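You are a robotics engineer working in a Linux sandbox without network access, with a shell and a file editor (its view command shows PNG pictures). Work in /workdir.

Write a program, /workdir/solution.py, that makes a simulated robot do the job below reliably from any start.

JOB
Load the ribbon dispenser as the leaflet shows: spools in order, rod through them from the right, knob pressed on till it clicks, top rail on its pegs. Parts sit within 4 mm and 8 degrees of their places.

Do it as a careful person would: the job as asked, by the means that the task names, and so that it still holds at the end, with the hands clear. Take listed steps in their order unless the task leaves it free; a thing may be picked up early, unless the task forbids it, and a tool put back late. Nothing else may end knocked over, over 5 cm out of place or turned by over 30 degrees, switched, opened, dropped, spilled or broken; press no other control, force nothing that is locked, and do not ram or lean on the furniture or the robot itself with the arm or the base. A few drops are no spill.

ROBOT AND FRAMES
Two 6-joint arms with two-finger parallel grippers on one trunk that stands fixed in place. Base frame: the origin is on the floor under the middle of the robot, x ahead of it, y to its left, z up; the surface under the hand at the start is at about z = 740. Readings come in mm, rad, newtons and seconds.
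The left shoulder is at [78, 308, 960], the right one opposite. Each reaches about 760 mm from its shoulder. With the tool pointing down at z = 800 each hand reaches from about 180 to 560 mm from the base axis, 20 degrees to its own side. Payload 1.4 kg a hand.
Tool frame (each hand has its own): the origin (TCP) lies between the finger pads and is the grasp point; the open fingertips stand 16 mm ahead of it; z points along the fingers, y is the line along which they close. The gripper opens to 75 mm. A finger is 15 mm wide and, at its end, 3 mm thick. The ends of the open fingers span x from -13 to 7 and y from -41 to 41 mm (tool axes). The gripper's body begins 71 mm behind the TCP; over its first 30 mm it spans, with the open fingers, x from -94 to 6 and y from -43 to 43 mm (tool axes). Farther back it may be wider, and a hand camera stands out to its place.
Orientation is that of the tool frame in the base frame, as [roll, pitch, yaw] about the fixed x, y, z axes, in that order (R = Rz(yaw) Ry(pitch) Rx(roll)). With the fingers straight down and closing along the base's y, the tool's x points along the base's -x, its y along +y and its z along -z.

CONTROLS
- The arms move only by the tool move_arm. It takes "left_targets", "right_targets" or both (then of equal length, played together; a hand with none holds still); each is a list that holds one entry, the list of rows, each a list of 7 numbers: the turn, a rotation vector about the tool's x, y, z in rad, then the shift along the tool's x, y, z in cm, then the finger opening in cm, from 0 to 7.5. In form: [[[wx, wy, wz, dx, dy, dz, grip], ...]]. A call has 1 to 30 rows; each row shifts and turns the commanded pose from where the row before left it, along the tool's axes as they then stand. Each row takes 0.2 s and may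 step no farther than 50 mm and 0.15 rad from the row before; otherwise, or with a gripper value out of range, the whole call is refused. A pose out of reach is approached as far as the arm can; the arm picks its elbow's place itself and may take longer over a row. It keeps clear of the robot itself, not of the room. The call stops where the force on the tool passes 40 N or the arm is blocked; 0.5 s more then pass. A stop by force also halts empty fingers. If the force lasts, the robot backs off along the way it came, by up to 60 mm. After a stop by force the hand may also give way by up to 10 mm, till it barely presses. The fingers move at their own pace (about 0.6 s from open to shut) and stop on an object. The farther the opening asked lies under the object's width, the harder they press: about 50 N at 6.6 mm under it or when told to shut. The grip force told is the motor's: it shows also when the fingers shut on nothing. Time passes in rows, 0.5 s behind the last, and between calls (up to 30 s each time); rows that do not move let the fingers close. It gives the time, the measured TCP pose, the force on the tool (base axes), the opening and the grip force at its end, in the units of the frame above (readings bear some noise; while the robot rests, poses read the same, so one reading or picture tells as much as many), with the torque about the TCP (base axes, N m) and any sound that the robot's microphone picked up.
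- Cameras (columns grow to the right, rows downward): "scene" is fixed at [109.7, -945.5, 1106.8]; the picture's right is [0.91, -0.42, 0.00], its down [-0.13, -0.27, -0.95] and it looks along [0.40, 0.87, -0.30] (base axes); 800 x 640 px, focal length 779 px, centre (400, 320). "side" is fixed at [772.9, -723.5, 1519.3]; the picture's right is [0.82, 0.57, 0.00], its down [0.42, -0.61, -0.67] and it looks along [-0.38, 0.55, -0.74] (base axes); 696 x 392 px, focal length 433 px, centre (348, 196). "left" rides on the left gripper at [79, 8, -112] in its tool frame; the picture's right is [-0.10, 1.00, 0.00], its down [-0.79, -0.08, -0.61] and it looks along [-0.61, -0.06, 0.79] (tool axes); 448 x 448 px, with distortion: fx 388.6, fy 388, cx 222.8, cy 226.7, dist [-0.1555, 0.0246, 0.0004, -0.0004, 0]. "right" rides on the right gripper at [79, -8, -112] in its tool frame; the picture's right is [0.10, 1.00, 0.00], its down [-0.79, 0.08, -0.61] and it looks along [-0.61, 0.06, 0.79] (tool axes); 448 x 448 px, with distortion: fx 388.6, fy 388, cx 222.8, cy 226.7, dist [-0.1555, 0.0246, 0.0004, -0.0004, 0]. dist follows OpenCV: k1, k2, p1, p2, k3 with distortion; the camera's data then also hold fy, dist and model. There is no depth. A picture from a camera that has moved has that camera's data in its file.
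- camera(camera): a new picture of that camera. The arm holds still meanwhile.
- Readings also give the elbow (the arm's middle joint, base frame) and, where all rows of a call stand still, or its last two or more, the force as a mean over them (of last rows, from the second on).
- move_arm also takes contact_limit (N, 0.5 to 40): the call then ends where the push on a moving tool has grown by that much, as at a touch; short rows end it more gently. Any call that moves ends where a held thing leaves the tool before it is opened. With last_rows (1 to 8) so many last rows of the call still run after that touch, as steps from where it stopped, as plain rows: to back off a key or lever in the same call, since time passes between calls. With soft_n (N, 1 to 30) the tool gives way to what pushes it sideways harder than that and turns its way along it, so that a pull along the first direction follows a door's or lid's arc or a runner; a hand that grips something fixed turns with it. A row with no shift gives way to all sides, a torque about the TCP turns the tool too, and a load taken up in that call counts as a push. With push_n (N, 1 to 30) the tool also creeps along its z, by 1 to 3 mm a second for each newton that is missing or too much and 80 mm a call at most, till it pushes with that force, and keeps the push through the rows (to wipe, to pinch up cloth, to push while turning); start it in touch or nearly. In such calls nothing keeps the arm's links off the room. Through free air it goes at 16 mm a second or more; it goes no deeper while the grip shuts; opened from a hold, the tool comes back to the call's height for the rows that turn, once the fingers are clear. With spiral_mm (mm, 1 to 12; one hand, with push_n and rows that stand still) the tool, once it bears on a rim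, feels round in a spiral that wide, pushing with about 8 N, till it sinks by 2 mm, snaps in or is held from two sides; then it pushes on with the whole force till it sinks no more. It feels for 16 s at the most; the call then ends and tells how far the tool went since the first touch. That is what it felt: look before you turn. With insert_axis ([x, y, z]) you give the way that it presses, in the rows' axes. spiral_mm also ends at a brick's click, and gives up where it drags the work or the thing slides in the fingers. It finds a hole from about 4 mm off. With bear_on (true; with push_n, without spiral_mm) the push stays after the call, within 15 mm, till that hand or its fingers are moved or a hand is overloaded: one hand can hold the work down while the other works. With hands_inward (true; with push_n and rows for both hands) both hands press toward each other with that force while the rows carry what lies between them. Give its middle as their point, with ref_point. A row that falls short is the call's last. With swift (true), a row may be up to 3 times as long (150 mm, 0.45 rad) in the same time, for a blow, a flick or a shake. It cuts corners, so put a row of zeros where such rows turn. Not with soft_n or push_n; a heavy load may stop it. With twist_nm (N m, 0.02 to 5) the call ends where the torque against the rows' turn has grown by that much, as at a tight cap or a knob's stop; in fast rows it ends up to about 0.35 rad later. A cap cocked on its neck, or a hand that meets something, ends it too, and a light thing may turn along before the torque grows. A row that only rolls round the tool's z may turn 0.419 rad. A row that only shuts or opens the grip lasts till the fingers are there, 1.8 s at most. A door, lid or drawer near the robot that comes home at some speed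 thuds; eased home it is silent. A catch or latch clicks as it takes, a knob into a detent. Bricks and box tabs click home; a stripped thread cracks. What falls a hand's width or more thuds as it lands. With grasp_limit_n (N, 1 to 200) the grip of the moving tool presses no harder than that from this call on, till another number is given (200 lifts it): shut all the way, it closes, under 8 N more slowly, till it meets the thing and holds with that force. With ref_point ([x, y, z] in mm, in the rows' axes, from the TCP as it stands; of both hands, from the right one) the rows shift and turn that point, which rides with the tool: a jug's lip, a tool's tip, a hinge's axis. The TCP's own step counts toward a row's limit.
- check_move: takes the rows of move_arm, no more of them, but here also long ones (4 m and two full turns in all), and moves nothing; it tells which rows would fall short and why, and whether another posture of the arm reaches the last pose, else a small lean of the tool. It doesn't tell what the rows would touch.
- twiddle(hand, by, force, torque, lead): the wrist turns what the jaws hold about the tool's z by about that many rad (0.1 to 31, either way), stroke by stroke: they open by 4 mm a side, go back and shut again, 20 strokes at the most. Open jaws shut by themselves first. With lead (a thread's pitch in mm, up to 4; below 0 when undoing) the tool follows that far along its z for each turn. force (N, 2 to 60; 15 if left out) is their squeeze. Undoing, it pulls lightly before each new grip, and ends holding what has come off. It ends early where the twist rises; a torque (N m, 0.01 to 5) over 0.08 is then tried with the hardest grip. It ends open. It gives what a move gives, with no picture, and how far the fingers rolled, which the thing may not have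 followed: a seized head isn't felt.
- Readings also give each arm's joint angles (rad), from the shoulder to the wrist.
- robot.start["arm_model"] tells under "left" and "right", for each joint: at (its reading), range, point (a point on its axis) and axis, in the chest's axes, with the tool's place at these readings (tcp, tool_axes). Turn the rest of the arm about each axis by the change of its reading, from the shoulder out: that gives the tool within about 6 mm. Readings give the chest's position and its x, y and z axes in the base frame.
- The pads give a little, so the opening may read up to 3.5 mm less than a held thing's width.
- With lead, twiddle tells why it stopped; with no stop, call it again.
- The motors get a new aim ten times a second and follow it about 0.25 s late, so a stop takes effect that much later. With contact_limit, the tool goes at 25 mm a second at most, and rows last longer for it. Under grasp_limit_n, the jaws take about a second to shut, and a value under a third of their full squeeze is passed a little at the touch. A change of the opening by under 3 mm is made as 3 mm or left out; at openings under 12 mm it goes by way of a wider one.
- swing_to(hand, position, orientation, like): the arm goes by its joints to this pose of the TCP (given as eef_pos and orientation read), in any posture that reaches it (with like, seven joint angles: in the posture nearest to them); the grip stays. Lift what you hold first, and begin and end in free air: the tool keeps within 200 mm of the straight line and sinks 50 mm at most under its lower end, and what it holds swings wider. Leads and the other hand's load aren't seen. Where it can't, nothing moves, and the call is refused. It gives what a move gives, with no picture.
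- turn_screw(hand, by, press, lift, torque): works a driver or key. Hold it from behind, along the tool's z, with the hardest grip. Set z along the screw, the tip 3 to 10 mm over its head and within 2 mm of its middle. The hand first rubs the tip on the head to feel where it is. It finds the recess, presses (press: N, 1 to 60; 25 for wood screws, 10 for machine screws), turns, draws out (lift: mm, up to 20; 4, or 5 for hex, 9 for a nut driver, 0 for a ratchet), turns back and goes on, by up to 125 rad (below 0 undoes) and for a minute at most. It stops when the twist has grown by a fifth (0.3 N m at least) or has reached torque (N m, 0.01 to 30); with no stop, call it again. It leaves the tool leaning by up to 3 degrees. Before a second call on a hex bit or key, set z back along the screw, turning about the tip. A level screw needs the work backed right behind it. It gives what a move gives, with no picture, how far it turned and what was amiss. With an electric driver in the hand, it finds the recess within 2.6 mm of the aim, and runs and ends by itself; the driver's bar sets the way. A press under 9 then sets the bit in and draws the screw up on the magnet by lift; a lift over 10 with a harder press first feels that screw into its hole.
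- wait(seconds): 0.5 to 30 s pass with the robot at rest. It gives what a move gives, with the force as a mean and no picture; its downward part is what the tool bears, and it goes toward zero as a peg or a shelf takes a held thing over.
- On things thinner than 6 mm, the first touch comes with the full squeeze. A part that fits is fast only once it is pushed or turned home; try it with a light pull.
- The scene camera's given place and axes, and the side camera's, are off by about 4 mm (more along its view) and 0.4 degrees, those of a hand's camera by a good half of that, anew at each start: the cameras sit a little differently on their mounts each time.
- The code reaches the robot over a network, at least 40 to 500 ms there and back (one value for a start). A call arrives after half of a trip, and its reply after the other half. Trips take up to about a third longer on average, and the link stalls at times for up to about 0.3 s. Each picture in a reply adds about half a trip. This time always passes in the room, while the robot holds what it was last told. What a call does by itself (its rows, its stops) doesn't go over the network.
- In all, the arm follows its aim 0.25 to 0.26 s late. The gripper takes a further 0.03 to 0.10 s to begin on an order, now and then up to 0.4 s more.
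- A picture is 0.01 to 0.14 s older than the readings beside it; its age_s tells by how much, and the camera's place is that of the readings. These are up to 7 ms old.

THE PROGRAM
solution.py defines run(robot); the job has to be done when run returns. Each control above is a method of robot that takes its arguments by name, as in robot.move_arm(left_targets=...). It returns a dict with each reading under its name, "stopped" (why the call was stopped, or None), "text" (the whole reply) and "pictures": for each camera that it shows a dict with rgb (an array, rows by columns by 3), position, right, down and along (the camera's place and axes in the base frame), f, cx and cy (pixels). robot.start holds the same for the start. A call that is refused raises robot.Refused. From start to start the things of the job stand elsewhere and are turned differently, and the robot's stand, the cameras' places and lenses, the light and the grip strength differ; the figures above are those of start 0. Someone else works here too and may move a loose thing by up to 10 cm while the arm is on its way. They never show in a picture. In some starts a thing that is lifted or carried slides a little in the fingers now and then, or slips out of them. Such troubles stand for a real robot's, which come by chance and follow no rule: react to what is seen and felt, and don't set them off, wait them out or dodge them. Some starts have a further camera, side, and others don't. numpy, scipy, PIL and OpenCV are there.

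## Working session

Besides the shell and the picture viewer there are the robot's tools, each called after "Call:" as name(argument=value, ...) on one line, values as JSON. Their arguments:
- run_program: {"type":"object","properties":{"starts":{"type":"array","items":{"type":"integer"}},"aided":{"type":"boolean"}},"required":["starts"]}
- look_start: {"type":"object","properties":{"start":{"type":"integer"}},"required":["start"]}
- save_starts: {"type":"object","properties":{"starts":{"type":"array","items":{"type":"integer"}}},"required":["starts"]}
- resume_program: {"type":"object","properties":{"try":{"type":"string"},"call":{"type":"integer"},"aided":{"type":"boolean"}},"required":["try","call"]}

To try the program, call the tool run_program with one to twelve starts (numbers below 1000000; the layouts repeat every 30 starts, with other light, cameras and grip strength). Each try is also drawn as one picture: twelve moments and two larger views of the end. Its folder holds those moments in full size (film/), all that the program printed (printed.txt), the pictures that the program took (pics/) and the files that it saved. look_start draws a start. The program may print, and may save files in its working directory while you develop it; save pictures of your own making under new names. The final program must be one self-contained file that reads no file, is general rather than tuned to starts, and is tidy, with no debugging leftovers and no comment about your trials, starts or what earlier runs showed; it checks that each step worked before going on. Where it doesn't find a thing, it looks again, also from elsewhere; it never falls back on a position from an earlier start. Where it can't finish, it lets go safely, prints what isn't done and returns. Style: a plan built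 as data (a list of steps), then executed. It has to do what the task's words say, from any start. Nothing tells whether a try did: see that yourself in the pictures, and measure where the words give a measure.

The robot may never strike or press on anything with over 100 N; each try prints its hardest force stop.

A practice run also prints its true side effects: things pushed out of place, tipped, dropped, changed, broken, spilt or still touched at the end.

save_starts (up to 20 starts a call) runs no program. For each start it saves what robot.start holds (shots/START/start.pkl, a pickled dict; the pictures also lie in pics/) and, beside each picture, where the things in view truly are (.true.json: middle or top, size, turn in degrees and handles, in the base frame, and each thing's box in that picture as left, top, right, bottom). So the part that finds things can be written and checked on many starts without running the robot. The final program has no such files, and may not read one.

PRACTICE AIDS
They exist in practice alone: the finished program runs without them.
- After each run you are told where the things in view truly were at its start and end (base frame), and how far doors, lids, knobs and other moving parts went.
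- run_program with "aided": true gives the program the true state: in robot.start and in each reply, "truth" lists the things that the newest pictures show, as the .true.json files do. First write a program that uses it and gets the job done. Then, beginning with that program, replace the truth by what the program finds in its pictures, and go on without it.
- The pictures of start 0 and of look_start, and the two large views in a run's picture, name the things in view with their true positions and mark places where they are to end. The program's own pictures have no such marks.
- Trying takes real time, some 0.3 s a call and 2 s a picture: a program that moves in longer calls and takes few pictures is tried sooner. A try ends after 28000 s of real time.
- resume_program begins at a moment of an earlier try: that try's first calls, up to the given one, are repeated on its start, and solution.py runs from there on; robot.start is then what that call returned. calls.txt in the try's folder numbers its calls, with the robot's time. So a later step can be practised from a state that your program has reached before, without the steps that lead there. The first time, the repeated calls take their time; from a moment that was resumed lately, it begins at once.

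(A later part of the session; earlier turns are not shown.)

View /workdir/tmp/a.png

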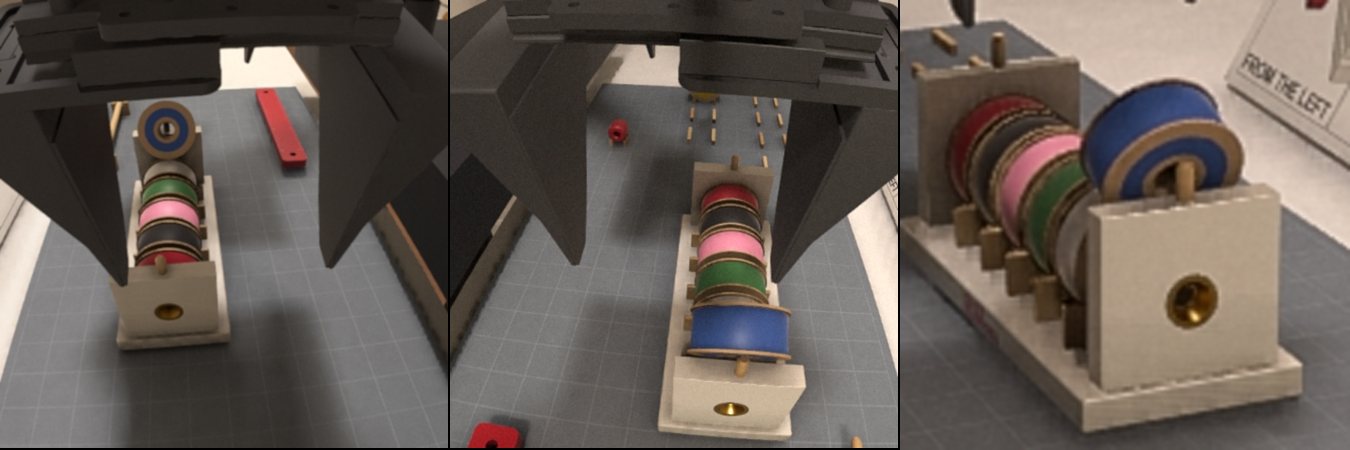

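```bash
cd /workdir; wc -l src/*; cat src/d_job.py
```

```text
   211 src/a_geometry.py
   576 src/b_vision.py
   382 src/c_arm.py
   841 src/d_job.py
    71 src/e_plan.py
    41 src/exp_base.py
   102 src/z_debug.py
  2224 total


# -------------------------------------------------------------------------------------------- the bench

ORDER = ("red", "black", "pink", "green", "white", "blue")
SPOOLS = {colour: spool_model(colour) for colour in (*ORDER, "yellow")}
LOAD = [SPOOLS[colour] for colour in ORDER]
PARTS = (DISPENSER, ROD, RAIL, *SPOOLS.values(), KNOB)

# Where the parts belong in the dispenser: how far to the left of its middle, and how high.
SEATS = {**{spool: ((2.5 - slot) * SLOT_PITCH, AXIS_HEIGHT) for slot, spool in enumerate(LOAD)},
         ROD: (ROD_MIDDLE, AXIS_HEIGHT), KNOB: (ROD_MIDDLE + KNOB_ON_ROD, AXIS_HEIGHT), RAIL: (0, RAIL_HEIGHT)}

# For each slot: the side (1 is left) to which the spool's foot is tipped, how far from that side it comes down
# above the end plates and below their tops, by how many degrees it is tipped, and how far above its seat it is let go.
SPOOL_ENTRIES = ((1, 7, 7, 5, 1), *[(1, 4, 4, 6, 1)] * 4, (-1, 7, 1.2, 3, 4))

# Rounds of looks over the board: the spot for the left hand (the right one mirrors it) and the ways to look.
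LOOKOUTS = (((-70, 320, (90, 0, -90)), (70, 300, (0,)), (50, 190, (90, 45)), (0, 45, (90,))),
            ((-100, 210, (45, 0)), (0, 340, (0, 45)), (100, 110, (45, 0)), (-90, 90, (90, 45))))


class Bench:
    """The two arms, the fixed camera and where the parts were last seen."""

    def __init__(self, robot):
        self.robot, self.arms = robot, []
        self.places, self.homes, self.fitted = {}, {}, set()

    def scene(self):
        view = View(self.robot.camera(camera="scene")["pictures"]["scene"])
        view.T = self.scene_pose
        view.mask_balls(np.vstack([arm.links() for arm in self.arms]), 55)
        view.balance()
        return view

    def others(self, *models):
        """All parts but these, as (shapes, pose) pairs."""
        places = {**self.places, **{arm.held: arm.T @ arm.in_hand for arm in self.arms if arm.held}}
        return [(other.shapes, T) for other, T in places.items() if other not in models]

    def obstacles(self, *models):
        """All parts but these, and the holders that they were laid out in."""
        return self.others(*models) + [(model.holder, flat_pose(*T[:2, 3], 0, yaw_of(T)))
                                       for model, T in self.homes.items()]

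    def riders(self):
        """The parts that the dispenser carries."""
        local = {model: apply(inverse(self.places[DISPENSER]), T[:3, 3]) for model, T in self.places.items()}
        return [model for model, (x, y, z) in local.items() if abs(x) < 35 and abs(y) < 210 and z > 32]

    def set_place(self, model, T):
        if model is DISPENSER and model in self.places:
            for part in self.riders():
                self.places[part] = T @ inverse(self.places[model]) @ self.places[part]
        self.places[model] = T

    def note(self, model, fit):
        """Keeps a sure fit as the part's place, the way round that it was; tells whether it was sure."""
        if fit.sure:
            axis = fit.T[:3, 1]
            if model.turn_span == np.pi and axis @ self.places.get(model, np.eye(4))[:3, 1] < 0:
                axis = -axis
            yaw, pitch = np.arctan2(-axis[0], axis[1]), pitch_of(axis)
            if abs(pitch) > 80 * DEG:
                yaw, pitch = 0, np.sign(pitch) * np.pi / 2
            self.set_place(model, flat_pose(*fit.T[:3, 3], yaw, pitch if abs(pitch) > DEG else 0))
        return fit.sure

    def measure(self, model, views, place=None):
        """Fits the part near the place, by default its last one; where it can rest there, as resting."""
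        T = self.places[model] if place is None else place
        out_of_holder = bool(model.holder) and distance(T, self.homes.get(model, T)) > 10
        rests = (*model.rests[out_of_holder:], *model.perches[:1])
        height, slope = min(rests, key=lambda rest: abs(rest[0] - T[2, 3]) + abs(rest[1] - 90 * abs(T[2, 1])))
        pitch = np.copysign(np.pi / 2, T[2, 1]) if slope == 90 else slope * DEG
        if abs(T[2, 3] - height) < 4.5 and abs(pitch_of(T[:3, 1]) - pitch) < 4 * DEG:
            fit = measure(model, views, flat_pose(*T[:2, 3], height, yaw_of(T), pitch), LEVEL, self.others(model))
        else:
            fit = measure(model, views, T, ASKEW, self.others(model))
        taken = [seat(self, *SEATS[spool]) for spool in LOAD if spool in self.fitted - {model}]
        fit.merit *= not (model in LOAD and any(distance(fit.T, other) < 19 for other in taken))
        return replace(fit, as_expected=place is None and distance(T, fit.T, 50) < 3)

    def seek(self, model, views, middle=(0, 0), half=BOARD_HALF + 30):
        """Looks for the part at its last place, within half of middle and on the dispenser; tells if it is found."""
        last = self.measure(model, views) if model in self.places else Fit(np.eye(4), 0.0, 0)
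        if last.sure and last.support > 0.62:
            return self.note(model, last)
        fits = [find(model, views, model.rests, np.array(middle), half, self.others(model))]
        if DISPENSER in self.places and model in self.homes:
            fits.append(find(model, views, model.perches, self.places[DISPENSER][:2, 3], (70, 220), self.others(model)))
        fits = [self.measure(model, views, fit.T) for fit in fits if fit.sure]
        return self.note(model, max([last, *fits], key=lambda fit: fit.merit * fit.support * (1 + 0.3 * (fit is last))))

    def follow(self, model, views):
        """Measures the part at or near its last place; gives how far it lies from there."""
        before = self.places[model]
        if not self.seek(model, views, before[:2, 3], (110, 110)):
            raise Trouble(f"the {model.name} isn't where it was seen")
        return distance(before, self.places[model], 50)

    def survey(self):
        """Looks over the whole board with both hands and the fixed camera for all loose parts."""
        views, missing = [], [model for model in PARTS if model not in self.fitted]
        for lookouts in LOOKOUTS:
            for x, y, yaws in lookouts:
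                go_near({arm: sight(arm, (x, y * arm.side, 0), 300, -arm.side * np.array(yaws)) for arm in self.arms})
                views += [arm.look() for arm in self.arms]
            for index, arm in enumerate(self.arms):
                arm.count_cells(views[index::2])
            fixed = self.scene()
            missing = [model for model in missing if not self.seek(model, [*views, fixed])]
            self.homes = {**self.places, **self.homes}
            if not missing:
                return
        for model in missing:
            if model is not SPOOLS["yellow"]:
                raise Trouble(f"can't find the {model.name}")

    def park(self, *arms):
        """Takes the hands up and aside; on the left, where the wall is, no farther than the board reaches."""
        left_end = apply(self.board, BOARD_HALF[1] * Y)[1]
        spots = {arm: inverse(self.board) @ hand_pose((290, min(420 * arm.side, left_end), 930), 0) for arm in arms}
        go_near({arm: T for arm, T in spots.items() if distance(arm.T, T) > 30})

    def other(self, arm):
        return self.right if arm is self.left else self.left
< truncated lines 178-528 >
...ject(apply(D, spots))
    if ok.mean() < 0.8:
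        raise Trouble("the dispenser's side is out of view")
    redness, aside = np.log(view.pick(view.rgb, uv) + 10) @ REDNESS[:, 0], np.abs(spots[:, 1])
    return redness[ok & (aside < 17)].mean() - np.median(redness[ok & (aside > 22)]) > 0.07


def look_at_dispenser(bench):
    """Measures the dispenser in a view of one of its long sides, and gives that view.

    While it is empty, the lettering tells which side is its front.
    """
    arm = bench.right
    bench.park(bench.left)
    for _ in range(3):
        D = bench.places[DISPENSER]
        yaw = wrapped(yaw_of(D) - 0.4, np.pi) + 0.4
        go_near({arm: sight(arm, apply(D, 15 * Z), 260, (yaw / DEG, wrapped(yaw + np.pi) / DEG))})
        if bench.follow(DISPENSER, [view := arm.look()]) < 15:
            D = bench.places[DISPENSER]
            if not bench.riders() and label_shows(view, D) != (apply(inverse(D), view.eye)[0] < 0):
                bench.set_place(DISPENSER, D @ flat_pose(0, 0, 0, np.pi))
            return view
    raise Trouble("the dispenser doesn't stay in one place")


def carry_plan(bench, D, goal):
    """A hand, a grasp, and the dispenser's way to the goal or as far round toward it as the wrist turns."""
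    clutter, plans = cKDTree(points_on(bench.obstacles(DISPENSER, *bench.riders()))[:, :2]), []
    middles = sorted(np.mgrid[-60:61:20, -40:61:20].reshape(2, -1).T,
                     key=lambda spot: norm(spot - goal[:2, 3]) - 8 * min(clutter.query(spot)[0], 130))
    for arm in (bench.right, bench.left):
        grasps = [grasp for grasp in DISPENSER_GRASPS if hold_for(bench, arm, DISPENSER, D, [grasp])]
        for grasp, middle, sense in ((g, m, s) for g in grasps for m in middles[:2] for s in (1, -1)):
            whole, way = sense * (sense * (yaw_of(goal) - yaw_of(D)) % (2 * np.pi)), [D]
            for yaw in yaw_of(D) + np.linspace(0, whole, int(abs(whole) / 0.25) + 2):
                if not arm.reaches(flat_pose(*middle, 16, yaw) @ grasp.T):
                    break
                way.append(flat_pose(*middle, 0, yaw))
            else:
                way += [goal] * arm.reaches(goal @ grasp.T, goal @ pose(60 * Z) @ grasp.T)
            cost = 10 * abs(gap(way[-1], goal)[5]) + (way[-1] is not goal) + 0.01 * len(way)
            plans.append((cost + 15 * (grasp.width > 58) + 0.1 * grasp.T[2, 2], arm, grasp, way))
        if plans:
            return min(plans, key=lambda plan: plan[0])[1:]
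    raise Trouble("the dispenser is out of reach")


def set_up_dispenser(bench):
    """Turns and moves the dispenser till its front faces the robot at a place where both hands can work."""
    for _ in range(5):
        look_at_dispenser(bench)
        D = bench.places[DISPENSER]
        if workable(bench, D) or distance(D, goal := work_place(bench), 100) < 5:
            return bench.park(bench.right)
        arm, grasp, way = carry_plan(bench, D, goal)
        bench.park(bench.other(arm))
        if look_closely(bench, arm, DISPENSER, [grasp]) and distance(D, bench.places[DISPENSER], 50) < 15:
            grip(bench, arm, DISPENSER, grasp)
            arm.move(shifted(arm.T, 18 * Z), step=8)
            arm.move(*(shifted(T, 18 * Z) @ grasp.T for T in way[1:]), step=30)
            arm.move(way[-1] @ grasp.T, step=4)
            let_go(bench, arm)
    raise Trouble("the dispenser doesn't get to face the robot")


# ---------------------------------------------------------------------------------------- the loading

# Sideways and upward shifts, in mm, for further tries at a hole.
NUDGES = ((0, 0), (0, 1.5), (1.5, 0), (0, -1.5), (-1.5, 0))

# The way of a tipped spool's foot into its slot: how far beside its seat, and how far above.
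SPOOL_DIP = ((1.8, 16.5), (1.8, 11.5), (-2.2, 10), (-1, 6))


def seat(bench, y, z=AXIS_HEIGHT):
    return bench.places[DISPENSER] @ pose((0, y, z))


def in_dispenser(bench, arm, y=0.0):
    """Where the point of the held part that lies so far along its axis is, in the dispenser's frame."""
    return apply(inverse(bench.places[DISPENSER]) @ arm.T @ arm.in_hand, y * Y)


def track_dispenser(bench, views, within=12):
    """Measures the dispenser anew, where the views hold enough of it."""
    if bench.measure(DISPENSER, views).points >= 50 and (moved := bench.follow(DISPENSER, views)) > within:
        raise Trouble(f"the dispenser has moved by {moved:.0f} mm")


def is_seated(bench, model, within=3.0):
    """Whether the part was last seen at its seat, to that many mm and to 5 degrees."""
    T, place = bench.places[model], seat(bench, *SEATS[model])
    straight = abs(T[:3, 1] @ place[:3, 1]) if model.two_way else T[:3, 1] @ place[:3, 1]
    return distance(T, place) < within and straight > np.cos(5 * DEG)


def sits(bench, model, views, within):
    """Whether the views show the part at its seat; by that it counts as fitted or not."""
    place = seat(bench, *SEATS[model])
    freedom = ASKEW if model is RAIL else SEATED
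    fit = measure(model, views, place, freedom, bench.others(model), axes=place[:3, :3])
    bench.fitted.discard(model)
    if bench.note(model, fit) and is_seated(bench, model, within):
        bench.fitted.add(model)
    return model in bench.fitted


def confirm(bench, model, views, within=3.3):
    if not sits(bench, model, views, within):
        raise Trouble(f"the {model.name} doesn't sit in its place")


def clear_up_spools(bench):
    """Looks from the front, where all slots show well, at the spools that may or may not sit in theirs."""
    doubtful = [spool for spool in LOAD
                if spool not in bench.fitted and distance(bench.places[spool], seat(bench, *SEATS[spool])) < 12]
    if doubtful:
        view = look_at_dispenser(bench)
        for spool in doubtful:
            sits(bench, spool, [view], 4.5)


def load_spool(bench, slot):
    """Lowers the spool tipped, so that one flange dips into the slot first and leads it in along the divider."""
    arm, spool = bench.left, LOAD[slot]
    _, wide, close, _, drop = SPOOL_ENTRIES[slot]

    def hand(*place):
        return bench.places[DISPENSER] @ over_slot(slot, *place) @ lean @ inverse(arm.in_hand)

    def rise():
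        return in_dispenser(bench, arm)[2] - AXIS_HEIGHT

    clear_up_spools(bench)
    if spool in bench.fitted:
        return
    bench.park(bench.right)
    take(bench, arm, spool, [SPOOL_GRASPS[slot]])
    for lean in map(rolled, (0, 8, -8, 15)):
        range_of_hand = [bench.places[DISPENSER] @ T @ lean @ inverse(arm.in_hand) for T in slot_range(slot)]
        if arm.reaches(*range_of_hand, bend=EASY_BEND):
            break
    arm.go(hand(-wide, 65))
    arm.way_out = arm.T
    for nudge in (0, 1.5, -1.5):
        check_hold(bench, arm, [view := arm.look()])
        track_dispenser(bench, [view])
        if not is_free(hand(0, drop + 2), arm.opening + 8, bench.others(spool)):
            raise Trouble(f"the {spool.name} has swung round in the fingers")
        arm.settle(hand(-wide, 63))
        arm.ease(hand(-wide, 54), hand(-close, 52), hand(-close, 30), step=5)
        if rise() < 38:
            arm.settle(hand(-1.5, 20, True))
            arm.ease(*(hand(aside + nudge, height, True) for aside, height in SPOOL_DIP), step=1.2)
        if rise() < 10:
            break
        arm.ease(hand(-close, max(rise(), 22)), hand(-close, 65), hand(-wide, 65), step=6)
    else:
        raise Trouble(f"the {spool.name} doesn't go down into its slot")
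    arm.ease(hand(0, drop), step=4)
    let_go(bench, arm, np.array([0, -2 if slot == 0 else 0, 45]))
    track_dispenser(bench, [view := arm.look()])
    sits(bench, spool, [view], 4.5)
    clear_up_spools(bench)
    if spool not in bench.fitted:
        raise Trouble(f"the {spool.name} doesn't sit in its place")


def check_spools(bench):
    """Sees to it that all spools sit in their slots before the rod locks them in."""
    for slot in range(len(LOAD)):
        load_spool(bench, slot)
    view = look_at_dispenser(bench)
    if amiss := [spool.name for spool in LOAD if not sits(bench, spool, [view], 4.5)]:
        raise Trouble("not in place: " + ", ".join(amiss))


def watch(bench, y, reach, yaws):
    """Brings the left hand to where its camera sees the dispenser's axis at y."""
    go_near({bench.left: sight(bench.left, seat(bench, y)[:3, 3], reach, yaws)})


def watch_left_end(bench):
    watch(bench, 95, 230, (-45, -60, -30, -90))


def prepare_knob(bench):
    """Sees to it that the left hand can take the knob while the right one is busy with the rod."""
    if not hold_for(bench, bench.left, KNOB, bench.places[KNOB], [KNOB_GRASP]):
        get_ready_to_grip(bench, bench.left, KNOB, [KNOB_GRASP])


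def insert_rod(bench):
    """Pushes the rod home while the left hand's camera watches; the right hand keeps hold of its head."""
    arm, watcher = bench.right, bench.left
    hand = partial(rod_hand, bench, arm)

    def tip():
        return in_dispenser(bench, arm, ROD_TIP)

    bench.park(watcher)
    take(bench, arm, ROD, [ROD_GRASP])
    if ROD not in bench.fitted:
        arm.go(arm.above(hand(ROD_OUTSIDE), 110))
        watch(bench, -110, 270, (-30, -45, -15, -60))
        track_dispenser(bench, [watcher.look()])
        arm.move(hand(ROD_OUTSIDE), step=15)
        for _ in range(3):
            arm.settle(hand(ROD_OUTSIDE))
            before, views = tip(), [arm.look(), watcher.look(), bench.scene()]
            check_hold(bench, arm, views)
            track_dispenser(bench, views[:2])
            if norm(tip() - before) < 10:
                break
        arm.settle(hand(ROD_OUTSIDE + 19))
    arm.way_out = hand(ROD_OUTSIDE)
    watch_left_end(bench)
    for depth in [y for y in (-70, -20, 30, 68, 92) if y > tip()[1]] + [ROD_TIP + ROD_MIDDLE]:
        for nudge in NUDGES:
            arm.ease(hand(depth, *nudge), step=4)
            if tip()[1] < depth - 3:
                arm.ease(hand(depth + 9, *nudge), hand(depth, *nudge), step=2)
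            track_dispenser(bench, [watcher.look()], 60)
            if tip()[1] > depth - 4:
                break
            arm.ease(hand(tip()[1] - 12), step=4)
            if depth < 50:
                check_hold(bench, arm, [arm.look(), watcher.look(), bench.scene()])
        else:
            raise Trouble("the rod doesn't go through")
    if not still_held(arm):
        raise Trouble("the rod has left the fingers")
    bench.places[ROD] = seat(bench, *SEATS[ROD])
    bench.fitted.add(ROD)


def squeeze_together(bench):
    """Presses the hands toward each other along the rod, ever harder, till a click is heard; tells if it was."""
    knob, last = seat(bench, *SEATS[KNOB]), 0
    bench.left.sounds = []
    for force in (6, 12, 18, 23, 27, 31, 0):
        clicked = any(word in sound for sound in bench.left.sounds for word in ("snap", "click"))
        force *= not clicked
        play({arm: arm.strained(knob[:3, 3], -arm.side * last * knob[:3, 1], -arm.side * force * knob[:3, 1],
                                3 * DEG * (arm is bench.left and force > 10)) for arm in bench.arms})
        if not force:
            return clicked
        last = force


def press_knob(bench):
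    """The left hand presses the knob on the rod's tip while the right hand backs the rod's head."""
    arm, holder = bench.left, bench.right

    def hand(face, across=0.0, up=0.0):
        return seat(bench, face + 10) @ pose((across, 0, up)) @ inverse(arm.in_hand)

    if KNOB in bench.fitted:
        return
    if holder.held is not ROD:
        prepare_knob(bench)
        insert_rod(bench)
    take(bench, arm, KNOB, [KNOB_GRASP])
    arm.move(shifted(arm.T, 20 * Z), step=8)
    arm.set_grip(0, grasp_limit_n=60)
    arm.go(hand(135, up=40))
    check_hold(bench, arm, [view := arm.look()])
    track_dispenser(bench, [view])
    arm.way_out = hand(125)
    arm.move(hand(125), step=10)
    for nudge in NUDGES:
        arm.settle(hand(115))
        check_hold(bench, arm, [view := arm.look()])
        track_dispenser(bench, [view])
        arm.settle(hand(112, *nudge))
        arm.ease(hand(95, *nudge), step=2)
        if over_tip := in_dispenser(bench, holder, ROD_TIP)[1] - in_dispenser(bench, arm, -10)[1] > 6:
            break
    if not (over_tip and squeeze_together(bench)):
        bench.fitted.discard(ROD)
        raise Trouble("the knob doesn't click onto the rod")
    bench.fitted.add(KNOB)
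    let_go(bench, arm, np.array([0, 20, 45]))
    let_go(bench, holder, np.array([0, -30, 55]))


def fit_rail(bench):
    arm = bench.right

    def hand(height, along=0.0, across=0.0):
        return seat(bench, along, height) @ pose(across * X) @ inverse(arm.in_hand)

    def ends():
        return np.array([in_dispenser(bench, arm, y) for y in (-PEG_PLACE, PEG_PLACE)])

    def look():
        views = [arm.look(), bench.scene()]
        check_hold(bench, arm, views)
        track_dispenser(bench, views[:1])

    if is_seated(bench, RAIL, 2):
        return bench.fitted.add(RAIL)
    bench.park(bench.left)
    take(bench, arm, RAIL, RAIL_GRASPS)
    arm.go(hand(108))
    look()
    for nudge in NUDGES:
        arm.settle(hand(97))
        look()
        arm.settle(hand(94, *nudge), within=0.7)
        arm.ease(hand(84, *nudge), step=1.0)
        look()
        if ends()[:, 2].max() < 88.5:
            break
    else:
        raise Trouble("the rail stays on top of a peg")
    arm.ease(hand(RAIL_HEIGHT - 2), step=1.0)
    let_go(bench, arm)
    track_dispenser(bench, [view := arm.look()])
    confirm(bench, RAIL, [view, bench.scene()], 2.5)


def centre_rod(bench):
    """Pressing the knob on leaves the rod at the right end of its play; the shut fingers nudge it to its place."""
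    arm, further = bench.right, 0.0

    def hand(middle):
        return seat(bench, middle) @ tip_pose((0, -ROD_TIP - 5.9, -5), -90 * DEG)

    def shortfall():
        track_dispenser(bench, [view := bench.left.look()])
        confirm(bench, KNOB, [view], 6)
        return -apply(inverse(seat(bench, *SEATS[KNOB])), bench.places[KNOB][:3, 3])[1]

    watch_left_end(bench)
    if shortfall() < 0.9:
        return
    arm.grip = 6.0
    arm.go(hand(-20), 95)
    arm.settle(hand(-12))
    arm.look()
    for _ in range(4):
        arm.ease(hand(ROD_MIDDLE + further), step=1.0)
        if (short := shortfall()) < 0.9:
            arm.move(hand(-20), arm.above(hand(-30), 100), step=12)
            arm.grip = OPEN
            return
        further += min(short, 2.5)
    raise Trouble("the rod doesn't slide to its place")


def inspect(bench):
    """Looks at the loaded dispenser from both ends, and takes the hands away."""
    views = []
    for arm in bench.arms:
        bench.park(bench.other(arm))
        go_near({arm: sight(arm, seat(bench, 70 * arm.side)[:3, 3], 260, -arm.side * np.array([45, 60, 30, 90]))})
        views.append(arm.look())
    bench.park(*bench.arms)
    track_dispenser(bench, views, 200)
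    for model in (KNOB, RAIL):
        confirm(bench, model, views)
```

```bash
cd /workdir; sed -n 125,320p src/d_job.py
```

```text
        go_near({arm: T for arm, T in spots.items() if distance(arm.T, T) > 30})

    def other(self, arm):
        return self.right if arm is self.left else self.left


# --------------------------------------------------------------------------------- taking and letting go

@dataclass
class Grasp:
    """The hand's pose in a part's frame, the part's width there and the force that it takes.

    placing turns the part's frame into one that is the same to the part, but handier.
    """
    T: np.ndarray
    width: float
    force: float
    placing: np.ndarray = field(default_factory=pose)

    @property
    def opening(self):
        return min(self.width + 28 + 2 * abs(inverse(self.T)[1, 3]), OPEN)

    @property
    def hand(self):
        return self.placing @ self.T


def rolled(degrees):
    """A turn of a round part about its axis that leans the hand on it toward the robot."""
    return pose(R=turn(-Y * degrees * DEG))


def all_round(diameter, length, depth):
    """Grasps on a round part: across it at all slants, reaching so deep past its middle, and on its two ends."""
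    across = [Grasp(hand_pose((0, 0, 0), yaw * DEG, tilt * DEG) @ pose((-0.4, 0, depth - 16)), diameter, 18)
              for tilt in (0, 25, -25, -45, 50) for yaw in (-90, 90)]
    return across + [Grasp(tip_pose((0, 0, -depth), yaw * DEG), length, 18) for yaw in (0, 180)]


SPOOL_GRASPS = [Grasp(tip_pose((0, y, z), -90 * DEG, tilt * DEG), 50, 30)
                for y, z, tilt in ((3, -12, 0), *[(-1.5, -12, 26)] * 4, (1, -6, 32))]
ROD_GRASP = Grasp(tip_pose((0, -100.5, -8), -90 * DEG), 21.4, 60)
KNOB_GRASP = Grasp(tip_pose((0, 2, -2.3), -90 * DEG, 38 * DEG), 22, 12)
RAIL_GRASPS = [Grasp(tip_pose((0, 0, z), 90 * DEG), 28, 40) for z in (-7.5, -3)]
DISPENSER_GRASPS = [Grasp(flat_pose(0, 0, 0, yaw * DEG) @ tip_pose((-2, 0, z), 0, tilt * DEG), width, 30)
                    for yaw, z, width in ((0, 22, 57), (180, 22, 57), (90, 19, 60), (-90, 19, 60))
                    for tilt in (0, 15, 30)]
SPARE_GRASPS = {
    **{spool: all_round(50, 22, 6) for spool in SPOOLS.values()},
    KNOB: all_round(22, 20, 4),
    ROD: [Grasp(tip_pose((0, -99, -6), yaw * DEG, tilt * DEG), 21.4, 60) for tilt in (0, 25) for yaw in (-90, 90)],
    RAIL: [Grasp(tip_pose((0, y, z), 90 * DEG, tilt * DEG), 28, 60)
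           for y in (0, -35, 35, -70, 70) for z, tilt in ((-3, 0), (-1, 25))],
}
# A rail that lies close to the robot's stand is swept toward a hand that leans away from there.
SPARE_GRASPS[RAIL] += [Grasp(pose(k * aside * X) @ rolled(-k * lean) @ tip_pose((0, 0, z), 90 * DEG), 28, 60)
                       for aside, lean, z in ((10, 10, -2), (17, 10, -2), (18, 15, 1)) for k in (1, -1)]


def placings(model, T):
    """The turns that are the same to the part at T, beginning with those that leave the hand upright."""
    rolls = range(0, 360, 20) if abs(T[2, 1]) > 0.9 else (0, 8, 15, -8, 22, -15, 30)
    for roll in rolls if model.rolls else (0,):
        for flip in (0, np.pi) if model.two_way else (0,):
            yield rolled(roll) @ pose(R=turn(Z * flip))


def is_free(hand, opening, obstacles):
    """Whether a hand can come down to this pose clear of the board, the obstacles and what stands beyond the board."""
    points = apply(hand, hand_points(opening))
    beyond = (points[:, :2] * (1, -1) > BOARD_HALF + 45).any(1)
    return (hand[2, 2] < -0.6 and (points[:, 2] > np.where(beyond, 85, 0.2)).all()
            and not hidden(points, hand[:3, 3] + 5000 * Z, obstacles).any())


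def hold_for(bench, arm, model, place, grasps):
    """The first of the grasps that the arm can use on the part at the place, with its placing; or None.

    A stretched arm is a poor guide to its hand, so a placing that leaves the elbow bent comes first.
    """
    obstacles = bench.obstacles(model)
    for grasp in grasps:
        free = [(placing, hand) for placing in placings(model, place)
                if is_free(hand := place @ placing @ grasp.T, grasp.opening, obstacles)]
        for bend in (EASY_BEND, 0.4, 0):
            for placing, hand in free:
                if arm.reaches(hand, shifted(hand, 40 * Z), bend=bend):
                    return replace(grasp, placing=placing)
    return None


def hole_shows(view, face):
    """Whether the end of the knob that lies at the origin of the pose face has a dark hole in its middle."""
    ring = KNOB.shapes[0].ring(spread(0, 2 * np.pi, 0.4))
    middle, rim = (np.median(view.pick(view.rgb[..., 0], view.project(apply(face, radius * ring))[0]))
                   for radius in (1.5, 7))
    return middle < 0.7 * rim


def orient_knob(bench, view):
    """Turns the knob's place round where the picture shows that its hole is at the other end."""
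    T = bench.places[KNOB]
    facing = unit(apply(inverse(T), view.eye))[1]
    if abs(facing) > 0.3 and hole_shows(view, T @ pose(np.sign(facing) * 10 * Y)) != (facing < 0):
        bench.places[KNOB] = flat_pose(*T[:3, 3], yaw_of(T) + np.pi * (abs(T[2, 1]) < 1), -pitch_of(T[:3, 1]))


def in_sight_of(bench, model):
    """What to measure for the part's place: the dispenser, once the part sits in it."""
    return DISPENSER if model in bench.fitted else model


def look_closely(bench, arm, model, grasps):
    """Hovers over the part till its place is confirmed; gives the first grasp that can be used there, or None.

    The grasp is given for the part as it lies, rolled or turned round as needed.
    """
    for _ in range(4):
        before = bench.places[model]
        if not (grasp := hold_for(bench, arm, model, before, grasps)):
            return None
        hand = before @ grasp.hand
        arm.go(arm.above(hand @ pose(-40 * Z), hand[2, 3] + 65))
        bench.follow(in_sight_of(bench, model), [view := arm.look()])
        if model is KNOB:
            orient_knob(bench, view)
        if distance(before, bench.places[model], 50) < 6 and abs(gap(before, bench.places[model])[2]) < 2.5:
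            return grasp
    raise Trouble(f"the {model.name} doesn't stay in one place")


def grip(bench, arm, model, grasp):
    """From above the part, goes down and grips it."""
    arm.grip, seen = grasp.opening, in_sight_of(bench, model)
    arm.move(shifted(bench.places[model] @ grasp.hand, 10 * Z))
    for _ in range(3):
        arm.settle(bench.places[model] @ grasp.hand)
        if arm.sees_its_tips() and (fit := bench.measure(seen, [arm.look()])).points >= 35:
            if not bench.note(seen, fit):
                raise Trouble(f"the {model.name} doesn't show between the fingers")
        if distance(arm.T, bench.places[model] @ grasp.hand) < 3:
            break
    else:
        raise Trouble(f"the fingers don't get round the {model.name}")
    arm.in_hand = inverse(arm.T) @ bench.places[model] @ grasp.placing
    arm.in_hand[1, 3] = 0
    arm.set_grip(0, grasp_limit_n=grasp.force)
    if not grasp.width - 5 < arm.opening < grasp.width + 2:
        raise Trouble(f"the fingers closed to {arm.opening:.0f} mm on the {model.name}, not to {grasp.width:.0f}")
    arm.held, arm.grasp = model, grasp
    if model is ROD and ROD not in bench.fitted:
        draw_rod_clear(bench, arm)


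def rod_hand(bench, arm, tip, across=0.0, up=0.0):
    """The hand's pose that has the held rod on the dispenser's axis, with its tip so far to the left."""
    return seat(bench, tip - ROD_TIP) @ pose((across, 0, up)) @ inverse(arm.in_hand)


def draw_rod_clear(bench, arm):
    """A rod that sticks in the dispenser can't be lifted; it is levelled and drawn out."""
    x, y, z = in_dispenser(bench, arm, ROD_TIP)
    if y > -PLATE_OUTSIDE - 3 and norm([x, z - AXIS_HEIGHT]) < 20:
        arm.way_out = rod_hand(bench, arm, ROD_OUTSIDE)
        arm.ease(rod_hand(bench, arm, y), step=3)
        arm.move(arm.way_out, step=8)
        arm.way_out = None


def still_held(arm):
    return arm.held is not None and arm.opening > arm.grasp.width - 6


def check_hold(bench, arm, views):
    """Measures anew how the held part sits in the hand, where it may have slid or swung."""
    if not still_held(arm):
        raise Trouble(f"the {arm.held.name} has left the fingers")
    best = Fit(np.eye(4), 0.0, 0, -1.0)
    for drop, swing in ((0, 0), (2, 0), (6, 0), (11, 0), *((3, k * angle) for angle in (9, 20, 35) for k in (1, -1))):
        guess = shifted(arm.T @ pose(R=turn(Y * swing * DEG)) @ arm.in_hand, -drop * Z)
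        fit = measure(arm.held, views, guess, [3, 0.5, 3, 0.02, 0.06, 0.02], bench.others(arm.held),
                      axes=arm.T[:3, :3], reach=16 if drop else 8)
        if fit.sure and fit.support > max(1.2 * best.support, 0.62 * bool(swing)):
            best = fit
        if best.support > 0.66:
            break
    if not best.sure:
        raise Trouble(f"the {arm.held.name} doesn't show in the hand")
    arm.in_hand = inverse(arm.T) @ best.T


def let_go(bench, arm, away=45 * Z):
    """Opens the fingers, no wider than needed, and draws the hand away."""
    if arm.held in bench.fitted:
        bench.places[arm.held] = seat(bench, *SEATS[arm.held])
```

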